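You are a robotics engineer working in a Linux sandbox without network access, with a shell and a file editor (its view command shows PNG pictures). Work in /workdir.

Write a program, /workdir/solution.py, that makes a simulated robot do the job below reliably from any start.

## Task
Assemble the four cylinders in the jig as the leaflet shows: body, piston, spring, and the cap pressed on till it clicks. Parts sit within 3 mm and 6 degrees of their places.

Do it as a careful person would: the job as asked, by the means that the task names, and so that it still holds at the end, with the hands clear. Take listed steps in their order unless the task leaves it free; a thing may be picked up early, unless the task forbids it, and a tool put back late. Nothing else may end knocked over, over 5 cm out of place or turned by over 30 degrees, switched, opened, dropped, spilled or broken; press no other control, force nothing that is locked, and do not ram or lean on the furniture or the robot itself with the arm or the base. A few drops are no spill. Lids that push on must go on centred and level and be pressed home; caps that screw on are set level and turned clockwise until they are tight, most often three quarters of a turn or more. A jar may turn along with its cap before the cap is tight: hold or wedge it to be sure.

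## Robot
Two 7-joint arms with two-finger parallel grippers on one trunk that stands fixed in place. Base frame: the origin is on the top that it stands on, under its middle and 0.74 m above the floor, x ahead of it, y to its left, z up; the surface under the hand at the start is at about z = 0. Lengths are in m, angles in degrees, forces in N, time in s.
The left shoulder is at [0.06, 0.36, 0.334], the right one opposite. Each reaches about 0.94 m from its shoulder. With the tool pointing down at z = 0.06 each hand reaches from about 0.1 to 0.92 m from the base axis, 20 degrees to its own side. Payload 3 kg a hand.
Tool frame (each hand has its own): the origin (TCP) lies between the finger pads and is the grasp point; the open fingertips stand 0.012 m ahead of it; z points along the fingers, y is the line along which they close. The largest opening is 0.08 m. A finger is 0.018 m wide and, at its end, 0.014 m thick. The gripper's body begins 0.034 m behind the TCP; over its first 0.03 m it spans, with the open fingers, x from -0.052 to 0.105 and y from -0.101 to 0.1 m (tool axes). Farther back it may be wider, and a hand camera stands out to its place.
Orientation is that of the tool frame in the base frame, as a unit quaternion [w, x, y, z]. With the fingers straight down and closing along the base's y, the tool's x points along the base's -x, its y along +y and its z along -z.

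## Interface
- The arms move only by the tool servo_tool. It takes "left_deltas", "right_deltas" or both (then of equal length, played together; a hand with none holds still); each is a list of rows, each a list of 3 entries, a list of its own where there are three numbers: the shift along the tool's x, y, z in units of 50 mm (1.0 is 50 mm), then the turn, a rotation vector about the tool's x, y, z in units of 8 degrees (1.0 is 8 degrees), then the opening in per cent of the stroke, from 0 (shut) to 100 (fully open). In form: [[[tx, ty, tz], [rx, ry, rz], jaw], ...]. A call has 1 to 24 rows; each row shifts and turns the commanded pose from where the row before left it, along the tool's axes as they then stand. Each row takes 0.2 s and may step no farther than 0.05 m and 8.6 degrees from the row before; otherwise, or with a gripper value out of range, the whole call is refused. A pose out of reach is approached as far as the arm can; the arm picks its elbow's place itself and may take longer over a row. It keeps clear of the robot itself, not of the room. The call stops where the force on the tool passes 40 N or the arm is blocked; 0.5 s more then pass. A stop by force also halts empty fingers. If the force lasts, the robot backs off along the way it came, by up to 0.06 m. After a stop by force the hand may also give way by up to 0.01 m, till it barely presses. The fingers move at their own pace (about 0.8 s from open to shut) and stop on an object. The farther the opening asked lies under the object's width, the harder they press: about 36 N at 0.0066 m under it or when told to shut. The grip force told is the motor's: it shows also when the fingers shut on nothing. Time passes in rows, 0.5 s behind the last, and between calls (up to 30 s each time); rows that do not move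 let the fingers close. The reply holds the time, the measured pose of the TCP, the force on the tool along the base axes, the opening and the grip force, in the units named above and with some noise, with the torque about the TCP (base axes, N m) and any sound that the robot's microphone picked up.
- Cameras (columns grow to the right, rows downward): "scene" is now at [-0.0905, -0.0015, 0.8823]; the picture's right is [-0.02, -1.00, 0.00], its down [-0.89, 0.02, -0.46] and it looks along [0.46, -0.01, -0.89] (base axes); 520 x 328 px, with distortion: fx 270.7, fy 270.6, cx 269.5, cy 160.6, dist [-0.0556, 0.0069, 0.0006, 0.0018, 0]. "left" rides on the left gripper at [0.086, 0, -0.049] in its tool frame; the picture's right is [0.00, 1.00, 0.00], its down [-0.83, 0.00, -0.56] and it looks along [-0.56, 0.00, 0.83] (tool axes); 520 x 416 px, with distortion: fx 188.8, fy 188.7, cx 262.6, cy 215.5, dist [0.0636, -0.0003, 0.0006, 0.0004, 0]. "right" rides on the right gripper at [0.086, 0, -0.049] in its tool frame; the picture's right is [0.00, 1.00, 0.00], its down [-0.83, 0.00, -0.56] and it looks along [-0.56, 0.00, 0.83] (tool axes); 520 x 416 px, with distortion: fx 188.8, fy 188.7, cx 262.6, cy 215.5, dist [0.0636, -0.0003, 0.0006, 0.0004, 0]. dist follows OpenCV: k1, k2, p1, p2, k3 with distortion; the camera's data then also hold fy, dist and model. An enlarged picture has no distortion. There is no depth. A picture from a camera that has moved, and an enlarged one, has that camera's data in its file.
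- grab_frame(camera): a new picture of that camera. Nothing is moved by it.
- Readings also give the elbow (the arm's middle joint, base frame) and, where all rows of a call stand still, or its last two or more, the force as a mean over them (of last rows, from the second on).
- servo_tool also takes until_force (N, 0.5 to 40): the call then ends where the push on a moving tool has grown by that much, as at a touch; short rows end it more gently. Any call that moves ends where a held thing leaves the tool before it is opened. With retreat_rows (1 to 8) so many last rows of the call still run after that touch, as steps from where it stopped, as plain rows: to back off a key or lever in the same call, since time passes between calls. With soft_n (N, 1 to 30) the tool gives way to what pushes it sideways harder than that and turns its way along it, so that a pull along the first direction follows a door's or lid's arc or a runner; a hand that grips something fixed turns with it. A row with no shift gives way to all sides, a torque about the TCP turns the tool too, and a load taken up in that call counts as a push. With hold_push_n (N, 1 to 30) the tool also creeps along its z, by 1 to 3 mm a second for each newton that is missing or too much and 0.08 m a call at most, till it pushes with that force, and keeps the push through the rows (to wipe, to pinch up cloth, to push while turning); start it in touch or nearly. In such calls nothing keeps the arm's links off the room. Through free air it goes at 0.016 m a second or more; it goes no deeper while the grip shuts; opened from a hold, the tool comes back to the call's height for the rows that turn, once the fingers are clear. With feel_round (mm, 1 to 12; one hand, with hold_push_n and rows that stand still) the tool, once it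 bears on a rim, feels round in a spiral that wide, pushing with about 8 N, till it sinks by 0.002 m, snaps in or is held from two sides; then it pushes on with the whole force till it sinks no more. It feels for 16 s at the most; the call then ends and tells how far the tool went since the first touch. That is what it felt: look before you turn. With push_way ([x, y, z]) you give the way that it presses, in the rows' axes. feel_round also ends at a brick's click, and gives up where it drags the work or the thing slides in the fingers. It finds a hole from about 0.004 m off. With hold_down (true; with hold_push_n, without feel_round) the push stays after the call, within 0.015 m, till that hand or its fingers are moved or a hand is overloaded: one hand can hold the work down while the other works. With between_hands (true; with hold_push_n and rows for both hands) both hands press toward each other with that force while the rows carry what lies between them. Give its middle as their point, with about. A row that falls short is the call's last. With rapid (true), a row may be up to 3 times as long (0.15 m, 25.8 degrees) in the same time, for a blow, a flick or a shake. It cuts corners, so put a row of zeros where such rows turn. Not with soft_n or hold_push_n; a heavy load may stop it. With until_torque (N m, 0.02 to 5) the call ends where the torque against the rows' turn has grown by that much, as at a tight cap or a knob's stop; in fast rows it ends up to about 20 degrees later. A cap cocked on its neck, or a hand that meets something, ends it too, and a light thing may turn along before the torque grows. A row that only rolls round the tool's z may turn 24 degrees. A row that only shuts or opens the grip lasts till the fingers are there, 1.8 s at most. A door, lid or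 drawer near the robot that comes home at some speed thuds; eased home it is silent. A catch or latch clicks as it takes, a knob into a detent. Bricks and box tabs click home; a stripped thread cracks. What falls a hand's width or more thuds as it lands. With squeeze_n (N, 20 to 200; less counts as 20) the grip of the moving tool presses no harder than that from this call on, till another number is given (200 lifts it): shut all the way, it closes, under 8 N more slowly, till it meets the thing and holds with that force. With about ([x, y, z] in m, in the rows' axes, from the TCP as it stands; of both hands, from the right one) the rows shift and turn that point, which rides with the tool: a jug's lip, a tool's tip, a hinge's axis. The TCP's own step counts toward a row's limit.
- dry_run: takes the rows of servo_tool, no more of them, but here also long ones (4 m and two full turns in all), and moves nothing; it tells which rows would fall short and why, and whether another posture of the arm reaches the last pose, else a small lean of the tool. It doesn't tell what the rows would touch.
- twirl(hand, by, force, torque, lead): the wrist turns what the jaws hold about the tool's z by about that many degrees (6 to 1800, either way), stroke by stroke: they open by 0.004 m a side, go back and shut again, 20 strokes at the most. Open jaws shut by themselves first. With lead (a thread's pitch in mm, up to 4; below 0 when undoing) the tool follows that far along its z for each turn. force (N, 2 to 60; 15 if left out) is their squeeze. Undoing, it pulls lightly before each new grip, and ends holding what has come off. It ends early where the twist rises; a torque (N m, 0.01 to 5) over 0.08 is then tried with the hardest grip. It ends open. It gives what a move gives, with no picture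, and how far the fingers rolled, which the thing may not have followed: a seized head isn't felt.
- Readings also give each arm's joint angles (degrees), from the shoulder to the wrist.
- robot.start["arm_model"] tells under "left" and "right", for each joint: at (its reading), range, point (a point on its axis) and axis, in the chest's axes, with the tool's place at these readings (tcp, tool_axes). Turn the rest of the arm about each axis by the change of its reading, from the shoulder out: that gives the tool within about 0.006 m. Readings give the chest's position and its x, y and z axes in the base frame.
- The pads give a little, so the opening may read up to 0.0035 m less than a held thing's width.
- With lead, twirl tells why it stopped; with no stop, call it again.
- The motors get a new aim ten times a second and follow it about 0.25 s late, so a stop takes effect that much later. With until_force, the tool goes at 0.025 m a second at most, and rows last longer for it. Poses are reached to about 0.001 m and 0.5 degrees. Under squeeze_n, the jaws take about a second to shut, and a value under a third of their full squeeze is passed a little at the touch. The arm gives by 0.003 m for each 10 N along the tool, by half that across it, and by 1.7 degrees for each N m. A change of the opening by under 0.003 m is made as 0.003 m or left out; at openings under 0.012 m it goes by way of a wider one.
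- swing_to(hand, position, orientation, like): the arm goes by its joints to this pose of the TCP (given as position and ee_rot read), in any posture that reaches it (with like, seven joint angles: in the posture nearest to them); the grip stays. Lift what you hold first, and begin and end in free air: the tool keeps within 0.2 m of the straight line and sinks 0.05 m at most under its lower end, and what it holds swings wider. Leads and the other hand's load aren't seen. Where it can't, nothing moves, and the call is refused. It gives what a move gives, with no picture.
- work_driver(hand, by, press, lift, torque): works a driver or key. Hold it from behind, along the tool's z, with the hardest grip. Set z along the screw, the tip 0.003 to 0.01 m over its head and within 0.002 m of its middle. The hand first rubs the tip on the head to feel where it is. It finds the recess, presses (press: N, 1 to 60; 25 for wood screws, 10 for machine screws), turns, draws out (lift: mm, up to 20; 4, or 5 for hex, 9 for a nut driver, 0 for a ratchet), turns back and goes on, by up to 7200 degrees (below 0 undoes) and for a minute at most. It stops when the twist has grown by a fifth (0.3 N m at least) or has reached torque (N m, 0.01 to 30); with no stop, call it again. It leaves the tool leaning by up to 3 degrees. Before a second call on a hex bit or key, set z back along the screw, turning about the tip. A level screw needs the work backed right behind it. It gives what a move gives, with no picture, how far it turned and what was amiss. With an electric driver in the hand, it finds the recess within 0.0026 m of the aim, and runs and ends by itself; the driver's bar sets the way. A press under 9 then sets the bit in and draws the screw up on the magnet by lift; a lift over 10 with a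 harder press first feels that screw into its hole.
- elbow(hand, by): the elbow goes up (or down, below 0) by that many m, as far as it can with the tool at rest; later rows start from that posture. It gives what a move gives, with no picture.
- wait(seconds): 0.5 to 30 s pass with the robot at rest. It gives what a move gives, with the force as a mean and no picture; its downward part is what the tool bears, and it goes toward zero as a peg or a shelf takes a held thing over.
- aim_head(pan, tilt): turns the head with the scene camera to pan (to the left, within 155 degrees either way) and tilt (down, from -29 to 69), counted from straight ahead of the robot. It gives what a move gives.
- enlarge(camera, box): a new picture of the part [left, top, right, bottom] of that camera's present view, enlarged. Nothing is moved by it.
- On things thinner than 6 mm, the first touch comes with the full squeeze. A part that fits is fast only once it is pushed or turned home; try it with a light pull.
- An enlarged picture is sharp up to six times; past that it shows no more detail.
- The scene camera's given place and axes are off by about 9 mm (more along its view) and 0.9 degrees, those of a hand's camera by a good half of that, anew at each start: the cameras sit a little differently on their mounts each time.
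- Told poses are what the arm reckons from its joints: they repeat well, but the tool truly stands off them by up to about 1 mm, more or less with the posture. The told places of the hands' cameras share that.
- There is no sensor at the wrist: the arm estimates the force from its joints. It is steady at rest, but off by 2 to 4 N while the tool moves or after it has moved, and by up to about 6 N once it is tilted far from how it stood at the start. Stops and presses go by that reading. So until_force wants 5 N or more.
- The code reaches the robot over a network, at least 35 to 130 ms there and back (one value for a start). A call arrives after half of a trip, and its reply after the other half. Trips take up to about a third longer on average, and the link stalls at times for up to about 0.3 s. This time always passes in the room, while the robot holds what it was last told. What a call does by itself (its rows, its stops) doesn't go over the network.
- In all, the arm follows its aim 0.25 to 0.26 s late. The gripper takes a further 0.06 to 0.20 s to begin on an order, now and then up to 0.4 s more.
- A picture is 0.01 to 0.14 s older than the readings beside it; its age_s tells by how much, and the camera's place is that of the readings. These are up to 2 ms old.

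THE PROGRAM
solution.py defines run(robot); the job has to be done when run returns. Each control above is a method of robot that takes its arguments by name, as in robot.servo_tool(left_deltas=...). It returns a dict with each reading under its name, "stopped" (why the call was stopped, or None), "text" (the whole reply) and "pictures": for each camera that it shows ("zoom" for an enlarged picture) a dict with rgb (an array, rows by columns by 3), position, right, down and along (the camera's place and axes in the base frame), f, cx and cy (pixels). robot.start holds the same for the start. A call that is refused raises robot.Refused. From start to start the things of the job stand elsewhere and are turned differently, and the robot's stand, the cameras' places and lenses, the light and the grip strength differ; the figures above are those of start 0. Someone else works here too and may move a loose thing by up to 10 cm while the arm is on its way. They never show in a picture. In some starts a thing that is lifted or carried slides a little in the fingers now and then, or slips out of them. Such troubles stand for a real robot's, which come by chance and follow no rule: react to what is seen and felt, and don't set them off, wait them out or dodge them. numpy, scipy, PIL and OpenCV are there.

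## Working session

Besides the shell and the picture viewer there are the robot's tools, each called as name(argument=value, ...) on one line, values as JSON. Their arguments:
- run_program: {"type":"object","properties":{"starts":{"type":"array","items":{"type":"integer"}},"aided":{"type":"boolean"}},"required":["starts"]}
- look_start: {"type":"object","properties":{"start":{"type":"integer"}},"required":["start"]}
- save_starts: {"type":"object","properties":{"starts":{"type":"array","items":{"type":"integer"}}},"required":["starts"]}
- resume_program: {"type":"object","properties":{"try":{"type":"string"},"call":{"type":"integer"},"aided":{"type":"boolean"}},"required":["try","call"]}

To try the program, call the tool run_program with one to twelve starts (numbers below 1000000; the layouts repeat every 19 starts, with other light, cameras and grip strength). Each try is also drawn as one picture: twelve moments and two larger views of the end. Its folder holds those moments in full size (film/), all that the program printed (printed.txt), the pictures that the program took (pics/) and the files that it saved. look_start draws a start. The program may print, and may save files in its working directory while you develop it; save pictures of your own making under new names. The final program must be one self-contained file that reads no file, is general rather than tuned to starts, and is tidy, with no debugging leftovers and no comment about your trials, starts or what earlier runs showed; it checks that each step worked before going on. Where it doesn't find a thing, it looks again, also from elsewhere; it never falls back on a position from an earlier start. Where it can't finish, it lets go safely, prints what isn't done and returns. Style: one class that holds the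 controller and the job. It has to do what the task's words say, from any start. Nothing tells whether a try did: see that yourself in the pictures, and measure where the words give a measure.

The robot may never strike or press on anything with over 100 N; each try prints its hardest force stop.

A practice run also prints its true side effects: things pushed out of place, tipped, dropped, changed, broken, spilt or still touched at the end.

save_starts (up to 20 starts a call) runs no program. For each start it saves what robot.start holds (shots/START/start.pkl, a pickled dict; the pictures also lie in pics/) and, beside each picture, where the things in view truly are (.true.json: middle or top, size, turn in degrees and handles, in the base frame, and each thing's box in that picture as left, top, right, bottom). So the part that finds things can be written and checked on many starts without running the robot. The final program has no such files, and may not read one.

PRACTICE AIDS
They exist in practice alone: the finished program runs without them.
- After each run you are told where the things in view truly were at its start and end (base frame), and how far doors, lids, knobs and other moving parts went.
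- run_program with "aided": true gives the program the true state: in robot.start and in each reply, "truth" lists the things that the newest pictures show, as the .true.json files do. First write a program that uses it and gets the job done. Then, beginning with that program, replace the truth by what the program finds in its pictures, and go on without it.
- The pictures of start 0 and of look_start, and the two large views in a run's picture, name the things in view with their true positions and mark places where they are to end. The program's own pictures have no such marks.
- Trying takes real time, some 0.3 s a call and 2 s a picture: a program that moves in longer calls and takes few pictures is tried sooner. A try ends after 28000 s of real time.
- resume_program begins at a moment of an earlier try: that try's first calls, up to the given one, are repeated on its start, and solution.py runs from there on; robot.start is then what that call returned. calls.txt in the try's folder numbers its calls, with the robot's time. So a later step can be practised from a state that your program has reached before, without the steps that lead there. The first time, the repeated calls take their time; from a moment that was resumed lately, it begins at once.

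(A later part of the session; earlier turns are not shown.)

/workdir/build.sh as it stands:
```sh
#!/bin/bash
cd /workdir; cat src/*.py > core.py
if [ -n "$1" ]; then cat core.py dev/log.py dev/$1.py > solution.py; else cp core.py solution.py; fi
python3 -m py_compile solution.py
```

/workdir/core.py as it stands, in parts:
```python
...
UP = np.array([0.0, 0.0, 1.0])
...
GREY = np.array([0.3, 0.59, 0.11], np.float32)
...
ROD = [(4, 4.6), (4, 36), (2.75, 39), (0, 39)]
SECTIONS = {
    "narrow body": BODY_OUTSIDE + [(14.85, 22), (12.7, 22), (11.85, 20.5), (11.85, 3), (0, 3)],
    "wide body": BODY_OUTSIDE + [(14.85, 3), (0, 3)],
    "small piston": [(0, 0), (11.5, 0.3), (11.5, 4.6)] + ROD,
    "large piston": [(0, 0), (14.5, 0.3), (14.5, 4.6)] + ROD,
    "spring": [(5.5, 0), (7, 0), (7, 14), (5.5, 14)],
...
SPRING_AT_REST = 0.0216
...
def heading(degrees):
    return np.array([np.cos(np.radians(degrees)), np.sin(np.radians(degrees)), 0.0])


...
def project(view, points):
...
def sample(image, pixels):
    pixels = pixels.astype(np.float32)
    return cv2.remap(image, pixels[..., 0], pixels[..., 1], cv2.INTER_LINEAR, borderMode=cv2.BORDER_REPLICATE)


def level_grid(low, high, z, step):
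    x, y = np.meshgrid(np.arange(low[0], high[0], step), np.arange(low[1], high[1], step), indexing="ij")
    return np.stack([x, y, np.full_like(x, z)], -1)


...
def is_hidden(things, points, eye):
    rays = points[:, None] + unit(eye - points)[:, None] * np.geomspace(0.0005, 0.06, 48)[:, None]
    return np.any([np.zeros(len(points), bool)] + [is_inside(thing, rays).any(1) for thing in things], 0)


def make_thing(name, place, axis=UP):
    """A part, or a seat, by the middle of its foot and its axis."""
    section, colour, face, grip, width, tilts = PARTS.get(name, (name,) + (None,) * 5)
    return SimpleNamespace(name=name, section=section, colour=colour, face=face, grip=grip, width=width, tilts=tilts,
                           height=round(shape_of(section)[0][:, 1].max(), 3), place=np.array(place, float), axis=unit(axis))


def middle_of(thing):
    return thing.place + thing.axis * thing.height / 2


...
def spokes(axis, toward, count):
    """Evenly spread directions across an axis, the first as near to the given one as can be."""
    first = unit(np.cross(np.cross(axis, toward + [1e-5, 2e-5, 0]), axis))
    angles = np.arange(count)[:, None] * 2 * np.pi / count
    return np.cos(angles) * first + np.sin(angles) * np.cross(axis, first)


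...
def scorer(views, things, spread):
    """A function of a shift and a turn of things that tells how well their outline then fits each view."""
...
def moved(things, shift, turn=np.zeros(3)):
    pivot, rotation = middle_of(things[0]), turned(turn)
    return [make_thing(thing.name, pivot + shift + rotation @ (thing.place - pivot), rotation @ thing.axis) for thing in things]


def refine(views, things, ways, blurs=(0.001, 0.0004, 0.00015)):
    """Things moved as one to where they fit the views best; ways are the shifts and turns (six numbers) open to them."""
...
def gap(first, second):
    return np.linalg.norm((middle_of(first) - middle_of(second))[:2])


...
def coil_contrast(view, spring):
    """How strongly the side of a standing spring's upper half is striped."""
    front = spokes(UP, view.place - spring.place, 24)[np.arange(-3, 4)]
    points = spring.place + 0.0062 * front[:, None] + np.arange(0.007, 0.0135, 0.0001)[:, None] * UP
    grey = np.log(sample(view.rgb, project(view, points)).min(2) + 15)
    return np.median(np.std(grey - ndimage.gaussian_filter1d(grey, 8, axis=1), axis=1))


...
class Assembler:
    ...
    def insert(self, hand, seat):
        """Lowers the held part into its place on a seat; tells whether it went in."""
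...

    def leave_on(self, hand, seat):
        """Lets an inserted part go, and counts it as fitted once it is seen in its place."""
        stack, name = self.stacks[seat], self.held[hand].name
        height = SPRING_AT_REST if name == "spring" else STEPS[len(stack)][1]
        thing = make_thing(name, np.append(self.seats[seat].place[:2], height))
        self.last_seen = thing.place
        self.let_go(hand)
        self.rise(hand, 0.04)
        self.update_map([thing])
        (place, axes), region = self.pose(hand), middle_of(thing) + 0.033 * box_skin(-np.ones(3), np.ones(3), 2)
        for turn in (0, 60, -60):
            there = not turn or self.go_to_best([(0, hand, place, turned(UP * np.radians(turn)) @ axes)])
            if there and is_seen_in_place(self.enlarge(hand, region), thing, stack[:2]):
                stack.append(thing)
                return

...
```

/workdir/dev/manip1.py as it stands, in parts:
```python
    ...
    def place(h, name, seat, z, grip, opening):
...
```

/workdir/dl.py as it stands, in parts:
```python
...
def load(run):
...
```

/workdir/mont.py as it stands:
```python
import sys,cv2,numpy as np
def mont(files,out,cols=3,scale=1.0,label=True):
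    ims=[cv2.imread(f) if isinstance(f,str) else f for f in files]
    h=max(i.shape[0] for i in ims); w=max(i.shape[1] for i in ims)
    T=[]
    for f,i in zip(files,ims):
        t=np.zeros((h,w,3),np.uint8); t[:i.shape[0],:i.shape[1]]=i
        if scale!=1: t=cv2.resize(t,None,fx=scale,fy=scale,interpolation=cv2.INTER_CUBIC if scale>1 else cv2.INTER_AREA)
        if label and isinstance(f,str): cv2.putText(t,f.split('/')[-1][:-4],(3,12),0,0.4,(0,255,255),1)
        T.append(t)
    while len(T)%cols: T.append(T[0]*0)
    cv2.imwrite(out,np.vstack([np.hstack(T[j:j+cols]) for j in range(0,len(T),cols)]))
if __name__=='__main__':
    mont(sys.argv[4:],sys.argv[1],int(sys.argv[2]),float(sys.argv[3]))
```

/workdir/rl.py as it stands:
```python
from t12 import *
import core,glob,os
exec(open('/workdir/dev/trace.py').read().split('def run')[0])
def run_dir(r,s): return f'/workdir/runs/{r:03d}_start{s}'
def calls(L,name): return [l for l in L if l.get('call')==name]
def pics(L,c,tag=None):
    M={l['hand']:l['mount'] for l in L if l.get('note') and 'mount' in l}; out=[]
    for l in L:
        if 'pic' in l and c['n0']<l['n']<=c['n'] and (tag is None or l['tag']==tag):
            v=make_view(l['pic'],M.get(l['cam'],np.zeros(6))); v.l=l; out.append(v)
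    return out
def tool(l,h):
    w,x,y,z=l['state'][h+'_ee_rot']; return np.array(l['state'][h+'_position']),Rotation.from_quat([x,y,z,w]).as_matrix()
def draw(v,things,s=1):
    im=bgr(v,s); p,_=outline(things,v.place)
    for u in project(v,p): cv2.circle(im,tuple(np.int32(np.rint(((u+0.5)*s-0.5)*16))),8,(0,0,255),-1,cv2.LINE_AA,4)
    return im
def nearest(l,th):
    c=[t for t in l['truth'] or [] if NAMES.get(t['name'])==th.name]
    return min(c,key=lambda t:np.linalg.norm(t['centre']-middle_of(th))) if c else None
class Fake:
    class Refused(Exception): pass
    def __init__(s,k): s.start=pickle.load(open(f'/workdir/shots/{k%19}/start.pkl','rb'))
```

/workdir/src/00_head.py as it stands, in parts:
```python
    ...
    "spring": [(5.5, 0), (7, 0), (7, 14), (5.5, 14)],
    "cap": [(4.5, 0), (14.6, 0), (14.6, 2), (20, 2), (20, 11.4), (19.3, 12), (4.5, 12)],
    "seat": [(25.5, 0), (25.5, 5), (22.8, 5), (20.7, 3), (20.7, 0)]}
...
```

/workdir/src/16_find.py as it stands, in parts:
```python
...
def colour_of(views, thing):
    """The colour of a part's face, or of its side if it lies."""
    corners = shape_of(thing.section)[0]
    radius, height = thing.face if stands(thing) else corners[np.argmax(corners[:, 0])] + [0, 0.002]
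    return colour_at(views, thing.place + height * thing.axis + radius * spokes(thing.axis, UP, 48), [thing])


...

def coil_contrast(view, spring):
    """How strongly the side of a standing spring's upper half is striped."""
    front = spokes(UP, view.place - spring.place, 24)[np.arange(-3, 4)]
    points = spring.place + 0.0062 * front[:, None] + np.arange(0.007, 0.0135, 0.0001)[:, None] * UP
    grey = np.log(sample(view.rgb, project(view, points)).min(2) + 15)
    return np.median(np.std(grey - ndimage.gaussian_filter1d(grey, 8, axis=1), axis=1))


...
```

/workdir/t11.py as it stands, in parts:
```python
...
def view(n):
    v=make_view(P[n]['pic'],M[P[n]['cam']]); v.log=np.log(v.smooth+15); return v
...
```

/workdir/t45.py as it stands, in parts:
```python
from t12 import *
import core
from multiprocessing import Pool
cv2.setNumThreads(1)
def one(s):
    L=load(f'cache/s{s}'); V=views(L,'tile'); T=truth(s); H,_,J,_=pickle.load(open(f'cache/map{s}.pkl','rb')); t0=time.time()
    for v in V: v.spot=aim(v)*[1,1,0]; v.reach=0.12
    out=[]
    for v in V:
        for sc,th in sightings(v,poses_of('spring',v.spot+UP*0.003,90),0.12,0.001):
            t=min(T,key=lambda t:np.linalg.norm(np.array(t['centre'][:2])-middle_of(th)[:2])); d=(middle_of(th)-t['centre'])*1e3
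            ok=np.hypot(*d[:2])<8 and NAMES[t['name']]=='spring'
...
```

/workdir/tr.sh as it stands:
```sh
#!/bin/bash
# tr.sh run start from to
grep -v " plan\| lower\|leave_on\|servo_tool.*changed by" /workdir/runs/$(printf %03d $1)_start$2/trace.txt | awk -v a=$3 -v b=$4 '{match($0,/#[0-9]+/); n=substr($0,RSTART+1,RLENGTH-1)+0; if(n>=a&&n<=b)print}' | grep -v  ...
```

```bash
cd /workdir && ./tr.sh 21 2 225 440 210 | grep -v "measure.*body\|^#.*add_part" | head -60; echo; ./tr.sh 21 8 300 392 210 | grep -v "measure.*body"
```

```text
    #235-237 t=356 measure[right, [<black piston [488.3, -438.6, 3.5] UP>], 0.0180, -0.0000] -> [<black piston [488.6, -438.8, 3.5] UP>] | off truth [0.6, 1.2, -1.0] tilt 0
    #237-242 t=366 grip[<black piston [488.6, -438.8, 3.5] UP>, right, [488.6, -438.8, 43.5], R(yaw -15 tilt 15)] -> None held <black piston [-10.5, -0.1, 39.4] ax[0.26, 0.0, -0.96]> holds True
        #242-242 t=366 travel[right, [311.2, -300.5, 108.9], R(yaw -105 tilt 22)] -> False
  #246 swing_to REFUSED it found no way there; nothing moved
  #248 swing_to REFUSED it found no way there; nothing moved
  #250 swing_to REFUSED it found no way there; nothing moved
      #244-250 t=373 travel[right, [297.4, -253.1, 99.8], R(yaw -105 tilt 15)] -> False
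    #244-250 t=373 come_over[right, [297.4, -253.1, 64.8], R(yaw -105 tilt 15)] -> False
  #242-250 t=373 insert[right, 2] -> False
  #250-255 t=384 put_down[right] -> None
    #258-262 t=398 measure[left, [<black piston [260.0, -19.9, 0.0] UP>], 0.0180, -120.0000] -> [<black piston [259.1, -20.8, 0.0] UP>] | off truth [-0.9, -0.8, -0.5] tilt 0
    #262-267 t=408 grip[<black piston [259.1, -20.8, 0.0] UP>, left, [259.1, -20.8, 38.0], R(yaw -90 tilt 0)] -> None held <black piston [0.9, 0.0, 38.3] ax[-0.0, -0.0, -1.0]> holds True
  #267-274 t=421 insert[left, 2] -> True
    #281-283 t=436 measure[right, [<silver piston [428.2, -439.3, 3.5] UP>], 0.0180, 30.0000] -> [<silver piston [427.8, -439.0, 3.5] UP>] | off truth [-0.2, 1.0, -1.0] tilt 0
    #283-288 t=448 grip[<silver piston [427.8, -439.0, 3.5] UP>, right, [427.8, -439.0, 44.5], R(yaw 0 tilt 42)] -> None held <silver piston [-27.1, 0.1, 30.8] ax[0.67, -0.0, -0.75]> holds True
  #288-295 t=458 insert[right, 3] -> True
    #299-301 t=466 measure[right, [<spring [144.6, -22.7, 0.0] UP>], 0.0180, -135.0000] -> [<spring [145.6, -22.8, 0.0] UP>] | off truth [0.6, 0.2, 0.0] tilt 0
    #301-309 t=484 grip[<spring [145.6, -22.8, 0.0] UP>, right, [145.6, -22.8, 15.9], R(yaw 165 tilt -20)] -> None held None holds False
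  #309-318 t=496 search_near[right, spring, [144.6, -22.7, 0.0]] -> None <spring [482.0, -168.0, 0.0] UP> <spring [507.1, -659.9, 0.0] UP> <spring [428.5, 95.7, 11.0] ax[1.0, -0.03, 0.0]> <spring [166.9, -67.0,
    #319-321 t=501 measure[right, [<spring [166.9, -67.0, 0.0] UP>], 0.0180, 60.0000] -> [<spring [165.8, -66.9, 0.0] UP>] | off truth [-1.2, 1.1, 0.0] tilt 0
    #321-326 t=512 grip[<spring [165.8, -66.9, 0.0] UP>, right, [165.8, -66.9, 15.4], R(yaw 60 tilt 15)] -> None held <spring [-3.7, 0.0, 15.9] ax[0.26, -0.0, -0.97]> holds True
  #326-333 t=522 insert[right, 0] -> True
    #342-345 t=540 measure[left, [<spring [482.0, -168.0, 0.0] UP>], 0.0180, 30.0000] -> [<spring [481.7, -167.5, 0.0] UP>] | off truth [-1.3, 0.5, 0.0] tilt 0
    #345-350 t=551 grip[<spring [481.7, -167.5, 0.0] UP>, left, [481.7, -167.5, 14.9], R(yaw 30 tilt -10)] -> None held <spring [2.2, -0.0, 15.2] ax[-0.18, 0.0, -0.98]> holds True
  #350-357 t=560 insert[left, 1] -> True
    #363-365 t=577 measure[right, [<spring [507.1, -659.9, 0.0] UP>], 0.0180, -30.0000] -> [<spring [507.5, -659.3, 0.0] UP>] | off truth [0.5, 1.7, 0.0] tilt 0
    #365-370 t=588 grip[<spring [507.5, -659.3, 0.0] UP>, right, [507.5, -659.3, 16.4], R(yaw -30 tilt 30)] -> None held <spring [-8.7, 0.0, 13.8] ax[0.5, -0.0, -0.86]> holds True
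  #370-377 t=599 insert[right, 2] -> True
  #384-404 t=623 search_near[right, spring, [298.5, -253.3, 21.6]] -> None <spring [428.5, 95.7, 11.0] ax[1.0, -0.03, 0.0]>
    #405-407 t=633 measure[right, [<spring [428.5, 95.7, 11.0] ax[1.0, -0.03, 0.0]>], 0.0180, -1.9989] -> [<spring [431.7, 96.2, 11.0] ax[1.0, 0.0, 0.0]>] | off truth [1.7, 1.2, 1.0] tilt 90
    #407-413 t=644 grip[<spring [431.7, 96.2, 11.0] ax[1.0, 0.0, 0.0]>, right, [431.7, 96.2, 19.9], R(yaw 0 tilt -20)] -> None held <spring [-9.3, -0.0, 17.6] ax[0.94, 0.0, -0.34]> holds True
  #413-420 t=657 put_down[right] -> None
    #423-425 t=670 measure[left, [<spring [520.0, 90.8, 0.0] UP>], 0.0180, -75.0000] -> [<spring [519.9, 92.9, 0.0] UP>] | off truth [-0.1, -0.1, 0.0] tilt 0
    #425-430 t=681 grip[<spring [519.9, 92.9, 0.0] UP>, left, [519.9, 92.9, 13.5], R(yaw -90 tilt 0)] -> None held <spring [0.2, 0.0, 13.6] ax[-0.0, -0.0, -1.0]> holds True
  #430-437 t=694 insert[left, 2] -> True
  #440-522 t=759 search_all[] -> None <cap [366.4, -576.9, 3.7] UP> <cap [434.1, -585.6, 2.6] UP> <cap [299.1, -567.9, 3.7] UP> <cap [231.9, -559.3, 4.3] UP>

    #306-308 t=468 measure[left, [<spring [485.4, 268.5, 0.0] UP>], 0.0180, 105.0000] -> [<spring [484.8, 265.9, 0.0] UP>] | off truth [-1.2, -2.1, -4.0] tilt 0
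    #308-314 t=480 grip[<spring [484.8, 265.9, 0.0] UP>, left, [484.0, 268.8, 16.4], R(yaw 105 tilt 42)] -> None held <spring [-9.1, -0.0, 19.4] ax[0.67, 0.0, -0.75]> holds True
  #314-323 t=493 insert[left, 2] -> True
  #332-354 t=521 search_near[left, spring, [297.5, -4.2, 21.6]] -> None <spring [376.8, -59.5, 7.0] ax[-0.98, 0.17, 0.0]>
#304-354 t=521 add_part[2] -> None stacks [3, 3, 2, 2] clicked []
    #356-358 t=529 measure[left, [<spring [376.8, -59.5, 7.0] ax[-0.98, 0.17, 0.0]>], 0.0180, -9.9989] -> [<spring [378.8, -60.9, 7.0] ax[-0.98, 0.17, 0.0]>] | off truth [1.9, 1.3, 0.0] tilt 90
    #358-363 t=539 grip[<spring [378.8, -60.9, 7.0] ax[-0.98, 0.17, 0.0]>, left, [374.9, -60.2, 16.4], R(yaw -10 tilt 42)] -> None held <spring [1.2, 0.0, 14.3] ax[-0.75, -0.0, -0.66]> holds True
  #363-370 t=554 put_down[left] -> None
#354-370 t=554 add_part[2] -> None stacks [3, 3, 2, 2] clicked []
    #374-377 t=571 measure[right, [<spring [175.8, 6.6, 0.0] UP>], 0.0180, 135.0000] -> [<spring [180.7, 2.2, 0.0] UP>] | off truth [1.7, 0.2, 0.0] tilt 180
    #377-382 t=581 grip[<spring [180.7, 2.2, 0.0] UP>, right, [180.7, 2.2, 13.5], R(yaw 75 tilt 0)] -> None held <spring [0.6, 0.0, 13.5] ax[-0.0, -0.0, -1.0]> holds True
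  #382-389 t=590 insert[right, 2] -> True
#370-392 t=593 add_part[2] -> None stacks [3, 3, 3, 2] clicked []
  #392-471 t=659 search_all[] -> None <cap [472.3, -372.3, 4.1] UP> <cap [405.2, -359.6, 3.5] UP> <cap [338.4, -346.9, 5.6] UP> <cap [271.2, -334.0, 4.0] UP>
#392-471 t=659 add_part[3] -> None stacks [3, 3, 3, 2] clicked []
```

```bash
cd /workdir && cat > t47.py <<'E'
from rl import *
from mont import mont
ims=[]
for d in sys.argv[1:]:
    L=load('runs/'+d)
    for c in calls(L,'leave_on'):
        h,seat=c['args']
        if c['held'][h].name=='spring':
            for v in pics(L,c,'leave_on'):
                th=make_thing('spring',np.append(c['seats'][seat].place[:2],SPRING_AT_REST)); cc=coil_contrast(v,th)
                u=project(v,middle_of(th)).astype(int); r=int(0.028*v.focal[0]/np.linalg.norm(v.place-th.place))
                im=cv2.getRectSubPix(bgr(v),(2*r,2*r),(float(u[0]),float(u[1]))); im=cv2.resize(im,(200,200),interpolation=cv2.INTER_CUBIC)
                e=v.place-th.place; cv2.putText(im,f"{d[-2:]} #{v.l['n']} {cc:.2f} el{np.degrees(np.arctan2(e[2],np.hypot(*e[:2]))):.0f}",(3,14),0,0.45,(0,255,255),1); ims.append(im)
mont(ims,'v/a.png',6)
E
python3 t47.py 021_start2 021_start8 021_start5 021_start1
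```

```text
(no output)
```

View /workdir/v/a.png

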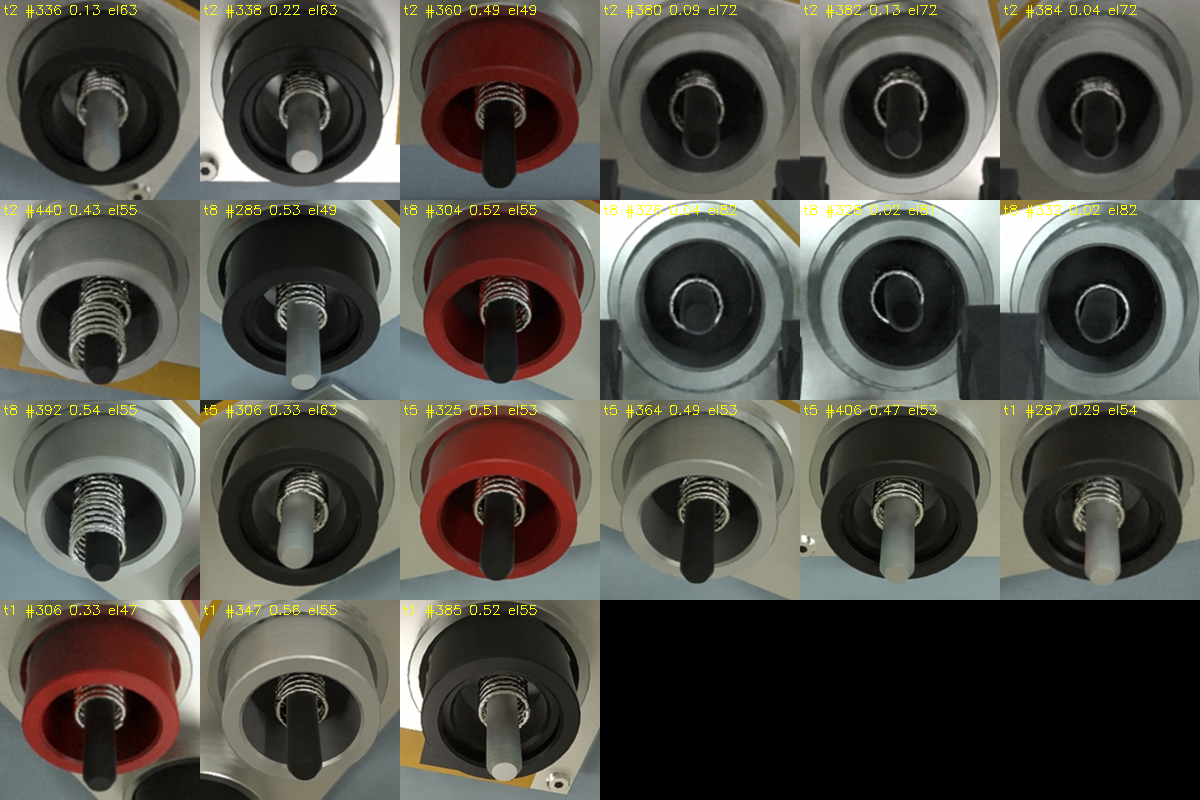

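```bash
cd /workdir && cat > t48.py <<'E'
from rl import *
def wire_contrast(view, spring, below):
    ways = spokes(UP, heading(0), 36)
    top = spring.place + UP * 0.0133
    points = top + ways[:, None] * np.arange(0.0035, 0.009, 0.0001)[:, None]
    grey = np.log(sample(view.rgb, project(view, points)).min(2) + 15)
    ripple = ndimage.gaussian_filter1d(grey, 2, axis=1) - ndimage.gaussian_filter1d(grey, 8, axis=1)
    shown = ~is_hidden(below, top + 0.0062 * ways, view.place)
    return np.percentile(ripple.max(1)[shown], [25,50])
P=[];N=[]
for d in glob.glob('runs/02[01]*'):
    L=load(d)
    for c in calls(L,'leave_on')+calls(L,'locate_seat')+calls(L,'insert'):
        h,seat=c['args'][:2]
        name=c['held'][h].name
        pos=(c['call']=='leave_on' and name=='spring') or (c['call']=='insert' and name=='cap')
        neg=(c['call']=='leave_on' and 'piston' in name) or (c['call']=='insert' and name=='spring')
        if pos or neg:
            for v in pics(L,c,'leave_on' if c['call']=='leave_on' else 'measure'):
                xy=c['seats'][seat].place[:2]
                th=make_thing('spring',np.append(xy,SPRING_AT_REST)); e=v.place-th.place
                below=[make_thing('red body',np.append(xy,0.014)),make_thing('black piston',np.append(xy,0.017))]
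                (P if pos else N).append((*wire_contrast(v,th,below).round(3).tolist(),int(np.degrees(np.arctan2(e[2],np.hypot(*e[:2])))),d[-8:],v.l['n']))
for k in (0,1):
    print(len(P),sorted(P,key=lambda x:x[k])[:8]); print(len(N),sorted(N,key=lambda x:-x[k])[:8])
E
python3 t48.py; python3 - <<'E'
import sys; sys.path.insert(0,'/workdir')
from rl import *
L=load(run_dir(21,2))
for l in L:
    if l.get('reply') and 299<l['n']<=310:
        s=l['state']; print(l['n'],l['what'],s['time'],s['right_position'],s['right_ft_force'],s['right_opening'],s['right_grip_force'],s['stopped'],[x for x in s['text'].split('\n') if 'heard' in x])
E
```

```text
74 [(0.262, 0.392, 62, '1_start2', 336), (0.278, 0.373, 86, '0_start5', 478), (0.299, 0.414, 87, '1_start1', 397), (0.302, 0.365, 88, '1_start8', 641), (0.305, 0.41, 88, '0_start8', 772), (0.317, 0.353, 89, '1_start2', 694), (0.318, 0.405, 53, '1_start1', 287), (0.342, 0.438, 89, '0_start0', 390)]
61 [(0.683, 0.759, 79, '1_start2', 432), (0.659, 0.755, 89, '1_start8', 384), (0.308, 0.349, 87, '1_start1', 339), (0.207, 0.249, 88, '1_start1', 298), (0.149, 0.214, 52, '1_start5', 266), (0.14, 0.158, 73, '0_start5', 209), (0.13, 0.173, 55, '0_start8', 256), (0.123, 0.211, 55, '1_start1', 247)]
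74 [(0.317, 0.353, 89, '1_start2', 694), (0.302, 0.365, 88, '1_start8', 641), (0.278, 0.373, 86, '0_start5', 478), (0.262, 0.392, 62, '1_start2', 336), (0.318, 0.405, 53, '1_start1', 287), (0.305, 0.41, 88, '0_start8', 772), (0.299, 0.414, 87, '1_start1', 397), (0.362, 0.429, 88, '0_start5', 671)]
61 [(0.683, 0.759, 79, '1_start2', 432), (0.659, 0.755, 89, '1_start8', 384), (0.308, 0.349, 87, '1_start1', 339), (0.207, 0.249, 88, '1_start1', 298), (0.149, 0.214, 52, '1_start5', 266), (0.123, 0.211, 55, '1_start1', 247), (0.119, 0.198, 52, '0_start5', 249), (0.083, 0.179, 41, '0_start2', 214)]
300 servo_tool 466.5 [0.1782, -0.0466, 0.0766] [-2.3, 1.2, 0.2] 0.0267 0.1 None []
302 servo_tool 468.3 [0.1783, -0.046, 0.1499] [-0.8, -1.3, -1.0] 0.0267 0.1 None []
303 swing_to 472.9 [0.1513, -0.0248, 0.1503] [-0.2, -0.2, -0.2] 0.0267 0.0 None []
304 servo_tool 474.5 [0.1519, -0.0241, 0.0519] [0.3, -2.5, 1.1] 0.0267 0.0 None []
305 servo_tool 475.8 [0.1519, -0.0244, 0.0335] [-0.3, 0.5, -0.1] 0.0267 0.0 None []
306 servo_tool 479.6 [0.1452, -0.0224, 0.0158] [-0.2, 0.4, 0.6] 0.0267 0.1 None []
307 servo_tool 481.6 [0.1452, -0.0224, 0.0157] [-0.1, 0.4, 0.6] 0.0 8.8 None []
308 servo_tool 482.9 [0.1452, -0.0224, 0.0157] [-0.2, 0.5, 0.8] 0.012 0.2 None []
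309 servo_tool 484.5 [0.1541, -0.025, 0.0525] [-0.1, -0.9, -0.7] 0.012 0.1 None []
310 servo_tool 486.4 [0.1541, -0.025, 0.0528] [-1.1, -1.3, -0.5] 0.0799 0.1 None []
```

```bash
cd /workdir && cat > t49.py <<'E'
from rl import *
from mont import mont
ims=[]
for d,ns in (('021_start1',(339,298,247,397,287)),('021_start5',(266,)),('020_start5',(478,209)),('021_start8',(641,)),('021_start2',(694,336)),('020_start0',(390,))):
    L=load('runs/'+d)
    for n in ns:
      for c in calls(L,'leave_on')+calls(L,'insert'):
        for v in pics(L,c):
            if v.l['n']==n:
                th=make_thing('spring',np.append(c['seats'][c['args'][1]].place[:2],SPRING_AT_REST))
                g=level_grid((-0.016,-0.016),(0.016,0.016),0.0133,0.00016)+th.place
                im=np.ascontiguousarray(np.clip(sample(v.rgb,project(v,g)),0,255).astype(np.uint8)[...,::-1]); cv2.putText(im,f"{d[-2:]} #{n} {c['call']} {c['held'][c['args'][0]].name}",(3,14),0,0.4,(0,255,255),1); ims.append(im)
mont(ims,'v/a.png',6)
E
python3 t49.py
```

```text
(no output)
```

View /workdir/v/a.png

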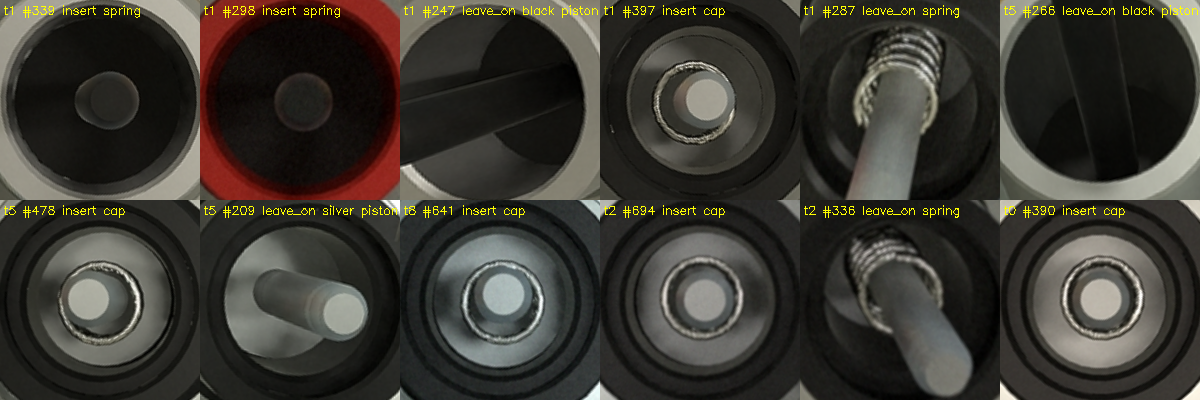

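```bash
cd /workdir && python3 - <<'E'
s=open('t48.py').read()
i=s.index("    points = top"); j=s.index("P=[]")
s=s[:i]+'''    points = top + ways[:, None] * np.arange(0.0036, 0.009, 0.0001)[:, None]
    grey = ndimage.gaussian_filter1d(np.log(sample(view.rgb, project(view, points)).min(2) + 15), 2, axis=1)
    ridge = grey[:, 12:-12] - np.maximum(grey[:, :-24], grey[:, 24:])
    shown = ~is_hidden(below, top + 0.0062 * ways, view.place)
    return np.percentile(ridge.max(1)[shown], [25,50])
'''+s[j:]
open('t48.py','w').write(s)
E
python3 t48.py
```

```text
74 [(0.026, 0.499, 48, '0_start0', 329), (0.033, 0.097, 89, '0_start0', 390), (0.052, 0.136, 86, '0_start5', 478), (0.08, 0.377, 87, '1_start1', 397), (0.115, 0.224, 88, '0_start8', 772), (0.12, 0.229, 89, '1_start2', 694), (0.139, 0.399, 62, '1_start2', 336), (0.139, 0.258, 88, '1_start8', 641)]
61 [(0.997, 1.11, 79, '1_start2', 432), (0.82, 0.967, 89, '1_start8', 384), (0.077, 0.113, 55, '0_start8', 235), (0.061, 0.11, 56, '1_start8', 246), (0.05, 0.074, 71, '0_start2', 237), (0.05, 0.081, 56, '1_start8', 226), (0.047, 0.097, 69, '1_start2', 234), (0.04, 0.062, 54, '1_start2', 277)]
74 [(0.033, 0.097, 89, '0_start0', 390), (0.052, 0.136, 86, '0_start5', 478), (0.115, 0.224, 88, '0_start8', 772), (0.12, 0.229, 89, '1_start2', 694), (0.139, 0.258, 88, '1_start8', 641), (0.232, 0.314, 54, '1_start8', 392), (0.246, 0.325, 88, '0_start5', 671), (0.21, 0.361, 86, '1_start5', 420)]
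61 [(0.997, 1.11, 79, '1_start2', 432), (0.82, 0.967, 89, '1_start8', 384), (0.077, 0.113, 55, '0_start8', 235), (0.061, 0.11, 56, '1_start8', 246), (0.047, 0.097, 69, '1_start2', 234), (0.035, 0.093, 55, '0_start0', 246), (0.05, 0.081, 56, '1_start8', 226), (0.031, 0.074, 55, '0_start8', 256)]
```

```bash
cd /workdir && sed -i 's/    ridge = grey\[:, 12:-12\] - .*/    ridge = grey[:, 12:-12] - np.maximum(grey[:, :-24], grey[:, 24:] - 0.3)/; s/\[25,50\]/[35,50]/' t48.py && python3 t48.py
```

```text
74 [(0.22, 0.499, 48, '0_start0', 329), (0.248, 0.632, 87, '1_start1', 397), (0.326, 0.379, 89, '0_start0', 390), (0.338, 0.488, 54, '1_start8', 392), (0.342, 0.37, 86, '0_start5', 478), (0.346, 0.439, 88, '0_start8', 772), (0.371, 0.464, 88, '1_start8', 641), (0.382, 0.435, 62, '1_start5', 306)]
61 [(1.197, 1.233, 79, '1_start2', 432), (0.942, 1.149, 89, '1_start8', 384), (0.275, 0.296, 88, '0_start8', 286), (0.254, 0.28, 88, '0_start0', 370), (0.248, 0.263, 85, '0_start5', 279), (0.238, 0.286, 88, '0_start2', 853), (0.235, 0.255, 85, '1_start5', 298), (0.234, 0.262, 89, '1_start8', 277)]
74 [(0.342, 0.37, 86, '0_start5', 478), (0.326, 0.379, 89, '0_start0', 390), (0.388, 0.428, 53, '1_start1', 287), (0.382, 0.435, 62, '1_start5', 306), (0.346, 0.439, 88, '0_start8', 772), (0.371, 0.464, 88, '1_start8', 641), (0.338, 0.488, 54, '1_start8', 392), (0.435, 0.498, 89, '1_start2', 694)]
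61 [(1.197, 1.233, 79, '1_start2', 432), (0.942, 1.149, 89, '1_start8', 384), (0.275, 0.296, 88, '0_start8', 286), (0.238, 0.286, 88, '0_start2', 853), (0.254, 0.28, 88, '0_start0', 370), (0.188, 0.269, 89, '0_start0', 278), (0.073, 0.268, 73, '0_start5', 209), (0.248, 0.263, 85, '0_start5', 279)]
```

```bash
cd /workdir && python3 - <<'E'
s=open('t48.py').read()
i=s.index("    ways = spokes"); j=s.index("P=[]")
s=s[:i]+'''    ways, top = spokes(UP, heading(0), 240), spring.place + UP * 0.0133
    grey = sample(view.rgb, project(view, top + ways[:, None] * np.arange(0.0048, 0.0078, 0.0002)[:, None])) @ GREY
    def blur(im,s): return ndimage.gaussian_filter1d(im, s, axis=0, mode="wrap")
    shown = ~is_hidden(below, top + 0.0062 * ways, view.place)
    out=[]
    for g in (grey,np.sqrt(grey)*12):
        glitter = blur(abs(blur(g,1) - blur(g, 3)), 6).max(1)
        out.append(np.percentile(glitter[shown], 40))
    return np.array(out)
'''+s[j:]
open('t48.py','w').write(s)
E
python3 t48.py
```

```text
74 [(4.2820000648498535, 3.6649999618530273, 72, '1_start2', 384), (4.6539998054504395, 2.809999942779541, 88, '1_start2', 729), (4.9670000076293945, 4.203000068664551, 89, '1_start2', 810), (5.129000186920166, 3.2170000076293945, 89, '1_start2', 694), (5.322999954223633, 3.884000062942505, 89, '1_start2', 763), (5.328999996185303, 3.7730000019073486, 71, '1_start2', 380), (5.480999946594238, 3.868000030517578, 89, '1_start2', 996), (5.568999767303467, 3.9170000553131104, 63, '1_start2', 338)]
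61 [(8.944000244140625, 5.502999782562256, 89, '1_start8', 384), (6.2820000648498535, 4.072999954223633, 79, '1_start2', 432), (3.252000093460083, 2.4170000553131104, 73, '1_start5', 207), (3.2170000076293945, 2.121999979019165, 73, '0_start5', 209), (2.8459999561309814, 2.25600004196167, 64, '1_start8', 206), (2.117000102996826, 1.9739999771118164, 64, '0_start8', 214), (1.909999966621399, 2.316999912261963, 55, '1_start1', 247), (1.777999997138977, 1.6180000305175781, 54, '0_start8', 275)]
74 [(4.6539998054504395, 2.809999942779541, 88, '1_start2', 729), (5.7170000076293945, 3.188999891281128, 89, '1_start8', 680), (5.129000186920166, 3.2170000076293945, 89, '1_start2', 694), (4.2820000648498535, 3.6649999618530273, 72, '1_start2', 384), (5.757999897003174, 3.7079999446868896, 62, '1_start2', 336), (5.7779998779296875, 3.74399995803833, 89, '0_start0', 457), (5.888999938964844, 3.759000062942505, 88, '1_start2', 856), (5.328999996185303, 3.7730000019073486, 71, '1_start2', 380)]
61 [(8.944000244140625, 5.502999782562256, 89, '1_start8', 384), (6.2820000648498535, 4.072999954223633, 79, '1_start2', 432), (1.1640000343322754, 2.6600000858306885, 56, '1_start8', 226), (0.9440000057220459, 2.440000057220459, 71, '0_start2', 237), (3.252000093460083, 2.4170000553131104, 73, '1_start5', 207), (1.909999966621399, 2.316999912261963, 55, '1_start1', 247), (2.8459999561309814, 2.25600004196167, 64, '1_start8', 206), (3.2170000076293945, 2.121999979019165, 73, '0_start5', 209)]
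```

```bash
cd /workdir && python3 - <<'E'
s=open('t48.py').read()
i=s.index("    ways, top = spokes"); j=s.index("P=[]")
s=s[:i]+'''    import core
    out=[]
    for name,sec in (('w1',[(7,0),(7,0.2)]),('w2',[(5.4,0),(7,0)])):
        core.SECTIONS[name]=sec
        view.screens=below
        th=make_thing(name,spring.place+UP*0.0133)
        best=max((refine([view],moved([th],d),np.eye(6)[:2],(0.0005,0.0003)) for d in [np.zeros(3),*0.001*spokes(UP,heading(0),4)]),key=lambda t:scorer([view],t,0.0003)()[0])
        out.append(scorer([view],best,0.0003)()[0]*(gap(best[0],th)<0.0025))
    return np.array(out,float)
'''+s[j:]
open('t48.py','w').write(s)
E
python3 t48.py
```

```text
74 [(0.0, 0.0, 55, '1_start1', 347), (0.0, 0.0, 48, '0_start0', 329), (0.0, 0.0, 54, '1_start8', 392), (0.0, 0.886, 89, '1_start8', 829), (0.488, 0.501, 54, '1_start2', 440), (0.491, 0.685, 89, '1_start8', 680), (0.559, 0.724, 89, '0_start0', 457), (0.579, 0.729, 89, '0_start8', 912)]
61 [(0.746, 0.792, 79, '1_start2', 432), (0.564, 0.704, 89, '1_start8', 384), (0.196, 0.0, 55, '0_start8', 235), (0.187, 0.0, 89, '0_start2', 873), (0.158, 0.206, 87, '1_start1', 339), (0.151, 0.0, 55, '0_start8', 256), (0.0, 0.0, 73, '0_start5', 209), (0.0, 0.0, 52, '0_start5', 229)]
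74 [(0.0, 0.0, 55, '1_start1', 347), (0.987, 0.0, 88, '1_start2', 948), (0.0, 0.0, 48, '0_start0', 329), (0.0, 0.0, 54, '1_start8', 392), (0.488, 0.501, 54, '1_start2', 440), (0.491, 0.685, 89, '1_start8', 680), (0.596, 0.693, 88, '0_start5', 609), (0.661, 0.694, 88, '1_start5', 494)]
61 [(0.746, 0.792, 79, '1_start2', 432), (0.564, 0.704, 89, '1_start8', 384), (0.0, 0.228, 86, '0_start5', 297), (0.0, 0.223, 86, '0_start5', 357), (0.0, 0.212, 73, '1_start1', 211), (0.0, 0.212, 78, '1_start2', 298), (0.158, 0.206, 87, '1_start1', 339), (0.0, 0.176, 88, '1_start1', 298)]
```

```bash
cd /workdir && python3 - <<'E'
s=open('t48.py').read()
i=s.index("    import core"); j=s.index("P=[]")
s=s[:i]+'''    import core
    out=[]
    core.SECTIONS['w2']=[(5.4,0),(7,0)]
    view.screens=below
    for th,multi in ((spring,1),(make_thing('w2',spring.place+UP*0.0133),0),(make_thing('w2',spring.place+UP*0.0133),1)):
        starts=[np.zeros(3),*0.0015*spokes(UP,heading(0),4)][:1+4*multi]
        out.append(max(scorer([view],refine([view],moved([th],d),np.eye(6)[:2],(0.001,0.0004)),0.0004)()[0] for d in starts))
    return np.array(out,float)
'''+s[j:].replace("(0,1)","(0,1,2)").replace("[:8]","[:6]")
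open('t48.py','w').write(s)
E
python3 t48.py
```

```text
74 [(0.446, 0.518, 0.518, 54, '1_start2', 440), (0.563, 0.84, 0.84, 55, '1_start1', 347), (0.593, 0.849, 0.849, 53, '0_start5', 365), (0.6, 0.832, 0.834, 54, '0_start8', 294), (0.603, 0.795, 0.796, 43, '0_start2', 861), (0.617, 0.828, 0.839, 52, '1_start5', 364)]
61 [(0.823, 0.849, 0.85, 89, '1_start8', 384), (0.774, 0.875, 0.876, 79, '1_start2', 432), (0.489, 0.472, 0.473, 64, '1_start8', 206), (0.485, 0.392, 0.437, 55, '0_start0', 265), (0.484, 0.219, 0.348, 78, '1_start2', 298), (0.475, 0.268, 0.355, 85, '0_start5', 279)]
74 [(0.679, 0.418, 0.611, 54, '1_start8', 392), (0.446, 0.518, 0.518, 54, '1_start2', 440), (0.623, 0.766, 0.766, 48, '1_start8', 285), (0.727, 0.772, 0.781, 72, '1_start2', 384), (0.664, 0.774, 0.774, 53, '1_start1', 287), (0.674, 0.786, 0.814, 71, '1_start2', 380)]
61 [(0.774, 0.875, 0.876, 79, '1_start2', 432), (0.823, 0.849, 0.85, 89, '1_start8', 384), (0.489, 0.472, 0.473, 64, '1_start8', 206), (0.417, 0.422, 0.425, 55, '1_start1', 265), (0.424, 0.412, 0.413, 54, '0_start8', 275), (0.4, 0.397, 0.461, 54, '0_start2', 840)]
74 [(0.446, 0.518, 0.518, 54, '1_start2', 440), (0.679, 0.418, 0.611, 54, '1_start8', 392), (0.623, 0.766, 0.766, 48, '1_start8', 285), (0.664, 0.774, 0.774, 53, '1_start1', 287), (0.727, 0.772, 0.781, 72, '1_start2', 384), (0.747, 0.792, 0.792, 89, '1_start8', 680)]
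61 [(0.774, 0.875, 0.876, 79, '1_start2', 432), (0.823, 0.849, 0.85, 89, '1_start8', 384), (0.356, 0.251, 0.496, 55, '1_start8', 264), (0.363, 0.166, 0.474, 62, '1_start2', 212), (0.489, 0.472, 0.473, 64, '1_start8', 206), (0.4, 0.397, 0.461, 54, '0_start2', 840)]
```

```bash
cd /workdir && python3 - <<'E'
def sub(f,old,new):
    s=open(f).read(); assert s.count(old)==1,(f,old,s.count(old)); open(f,'w').write(s.replace(old,new))
s=open('src/16_find.py').read()
s=s[:s.index('def coil_contrast')]+'''def presence(view, thing, below):
    """How well a view shows a part where it belongs, in or on those below it; of a spring the top coil counts."""
    view.screens = below
    shown = make_thing("coil", thing.place + UP * 0.0133) if thing.name == "spring" else thing
    shown, = refine([view], [shown], np.eye(6)[:2], (0.001, 0.0004))
    return scorer([view], [shown], 0.0004)()[0] * (thing.name != "cap" or colour_of([view], shown) == thing.colour)
'''
open('src/16_find.py','w').write(s)
sub('src/00_head.py','''    "cap": [(4.5, 0)''','''    "coil": [(5.4, 0), (7, 0)],
    "cap": [(4.5, 0)''')
E
./build.sh trace; cat > t50.py <<'E'
from rl import *
import collections
O=collections.defaultdict(list)
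for d in sum([glob.glob(f'runs/{int(r):03d}_*') for r in sys.argv[1:]],[]):
    L=load(d); W=[c for c in calls(L,'add_part')][-1]['stacks']
    for c in calls(L,'leave_on')+calls(L,'insert'):
        h,seat=c['args'][:2]; name=c['held'][h].name; step=0 if 'body' in name else 1 if 'piston' in name else 2 if name=='spring' else 3
        have=step+(c['call']=='leave_on')
        colour=('black','red','silver','black')[seat]; names=[colour+' body','silver piston' if colour=='black' else 'black piston','spring','cap']
        xy=c['seats'][seat].place[:2]; T=[make_thing(n,np.append(xy,z)) for n,z in zip(names,(0.014,0.017,SPRING_AT_REST,0.037))]
        for v in pics(L,c,'leave_on' if c['call']=='leave_on' else 'measure'):
            e=v.place-T[0].place; el=int(np.degrees(np.arctan2(e[2],np.hypot(*e[:2]))))
            for k in (have-1,have):
                if 0<=k<4: O[k,k<have,c['call']].append((round(float(presence(v,T[k],T[:min(k,2)])),2),el,d[-8:],v.l['n']))
for k in sorted(O): print(k,len(O[k]),sorted(O[k],reverse=not k[1])[:4])
E
python3 t50.py 20 21
```

```text
(0, False, 'insert') 32 [(0.38, 89, '0_start8', 145), (0.38, 89, '0_start5', 163), (0.37, 88, '1_start5', 163), (0.36, 88, '0_start2', 161)]
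(0, True, 'insert') 34 [(0.52, 89, '0_start2', 250), (0.62, 87, '1_start1', 239), (0.7, 88, '0_start8', 248), (0.72, 87, '1_start1', 257)]
(0, True, 'leave_on') 32 [(0.61, 62, '1_start2', 170), (0.62, 54, '0_start5', 171), (0.64, 54, '1_start5', 171), (0.66, 62, '0_start2', 169)]
(1, False, 'insert') 34 [(0.57, 89, '0_start2', 810), (0.55, 89, '0_start8', 206), (0.55, 88, '1_start2', 290), (0.44, 88, '1_start8', 238)]
(1, False, 'leave_on') 32 [(0.33, 51, '1_start1', 134), (0.3, 53, '0_start8', 132), (0.28, 53, '1_start8', 132), (0.23, 58, '1_start5', 135)]
(1, True, 'insert') 30 [(0.51, 88, '1_start1', 298), (0.69, 89, '1_start1', 279), (0.71, 86, '1_start5', 398), (0.76, 87, '1_start1', 377)]
(1, True, 'leave_on') 31 [(0.5, 72, '0_start2', 237), (0.51, 57, '1_start8', 226), (0.54, 69, '1_start2', 234), (0.58, 79, '1_start2', 298)]
(2, False, 'insert') 30 [(0.88, 79, '1_start2', 432), (0.85, 89, '1_start8', 384), (0.36, 89, '1_start1', 279), (0.27, 85, '0_start5', 446)]
(2, False, 'leave_on') 31 [(0.42, 65, '1_start8', 206), (0.42, 57, '1_start1', 265), (0.42, 56, '0_start8', 275), (0.38, 56, '0_start2', 840)]
(2, True, 'insert') 39 [(0.79, 89, '1_start8', 680), (0.8, 88, '1_start1', 495), (0.82, 88, '1_start5', 494), (0.83, 87, '1_start1', 397)]
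(2, True, 'leave_on') 35 [(0.42, 56, '1_start8', 392), (0.52, 56, '1_start2', 440), (0.77, 50, '1_start8', 285), (0.77, 55, '1_start1', 287)]
(3, False, 'insert') 39 [(0.0, 89, '1_start8', 1017), (0.0, 89, '1_start8', 923), (0.0, 89, '1_start8', 877), (0.0, 89, '1_start8', 829)]
(3, False, 'leave_on') 35 [(0.0, 82, '1_start8', 332), (0.0, 82, '1_start8', 326), (0.0, 81, '1_start8', 328), (0.0, 74, '0_start0', 310)]
(3, True, 'leave_on') 26 [(0.0, 46, '1_start1', 503), (0.0, 47, '0_start5', 548), (0.0, 48, '1_start5', 467), (0.74, 45, '0_start0', 582)]
```

```bash
cd /workdir && cat > t51.py <<'E'
from rl import *
import core,collections
core.SECTIONS['rod']=ROD
O=collections.defaultdict(list)
for d in sum([glob.glob(f'runs/{int(r):03d}_*') for r in sys.argv[1:]],[]):
    L=load(d)
    for c in calls(L,'leave_on')+calls(L,'insert'):
        h,seat=c['args'][:2]; name=c['held'][h].name; step=0 if 'body' in name else 1 if 'piston' in name else 2 if name=='spring' else 3
        have=step+(c['call']=='leave_on')
        colour=('black','red','silver','black')[seat]; names=[colour+' body','rod','spring','cap']
        xy=c['seats'][seat].place[:2]; T=[make_thing(n,np.append(xy,z)) for n,z in zip(names,(0.014,0.017,SPRING_AT_REST,0.037))]
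        for v in pics(L,c,'leave_on' if c['call']=='leave_on' else 'measure'):
            e=v.place-T[0].place; el=int(np.degrees(np.arctan2(e[2],np.hypot(*e[:2]))))
            if have in (1,2): O['rod',have==2,el>75].append((round(float(presence(v,T[1],T[:1])),2),el,d[-8:],v.l['n']))
            if have in (3,4):
                p=project(v,T[3].place+UP*0.012+0.012*spokes(UP,UP,48)); col=np.median(sample(v.smooth,p[None])[0],0)
                v.screens=T[:2]; th,=refine([v],[T[3]],np.eye(6)[:2],(0.001,0.0004))
                O['capcol',have==4].append((round(float(col[2]/col[0]),2),col.round().tolist(),el,d[-8:],v.l['n']))
                O['capscore',have==4].append((round(float(scorer([v],[th],0.0004)()[0]),2),el))
for k in sorted(O): print(k,len(O[k]),sorted(O[k],reverse=not k[1])[:5])
E
python3 t51.py 20 21
```

```text
('capcol', False) 74 [(1.19, [122.0, 142.0, 145.0], 56, '1_start8', 392), (1.16, [67.0, 78.0, 77.0], 50, '1_start8', 285), (1.15, [21.0, 25.0, 24.0], 89, '1_start8', 923), (1.14, [33.0, 37.0, 38.0], 82, '1_start8', 332), (1.11, [23.0, 27.0, 26.0], 89, '1_start8', 877)]
('capcol', True) 26 [(1.61, [68.0, 88.0, 110.0], 48, '1_start5', 467), (1.63, [70.0, 90.0, 114.0], 47, '0_start5', 548), (1.63, [84.0, 106.0, 137.0], 46, '1_start1', 503), (1.96, [77.0, 105.0, 151.0], 51, '0_start0', 465), (2.15, [66.0, 99.0, 141.0], 52, '1_start1', 461)]
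('capscore', False) 74 [(0.84, 86), (0.81, 88), (0.81, 86), (0.79, 89), (0.79, 89)]
('capscore', True) 26 [(0.74, 45), (0.74, 65), (0.74, 66), (0.74, 73), (0.76, 46)]
('rod', False, False) 32 [(0.55, 58, '1_start5', 135), (0.52, 53, '0_start8', 195), (0.51, 58, '0_start5', 135), (0.49, 51, '1_start1', 134), (0.46, 53, '1_start8', 132)]
('rod', False, True) 34 [(0.23, 88, '1_start8', 256), (0.21, 89, '1_start2', 204), (0.19, 86, '0_start5', 259), (0.18, 88, '0_start8', 227), (0.15, 87, '1_start1', 221)]
('rod', True, False) 30 [(0.58, 72, '0_start2', 237), (0.59, 57, '1_start8', 226), (0.61, 69, '1_start2', 234), (0.63, 74, '1_start1', 211), (0.66, 43, '0_start2', 214)]
('rod', True, True) 31 [(0.47, 79, '1_start2', 298), (0.6, 86, '1_start5', 398), (0.69, 89, '1_start1', 279), (0.75, 87, '1_start1', 377), (0.75, 88, '1_start1', 298)]
```

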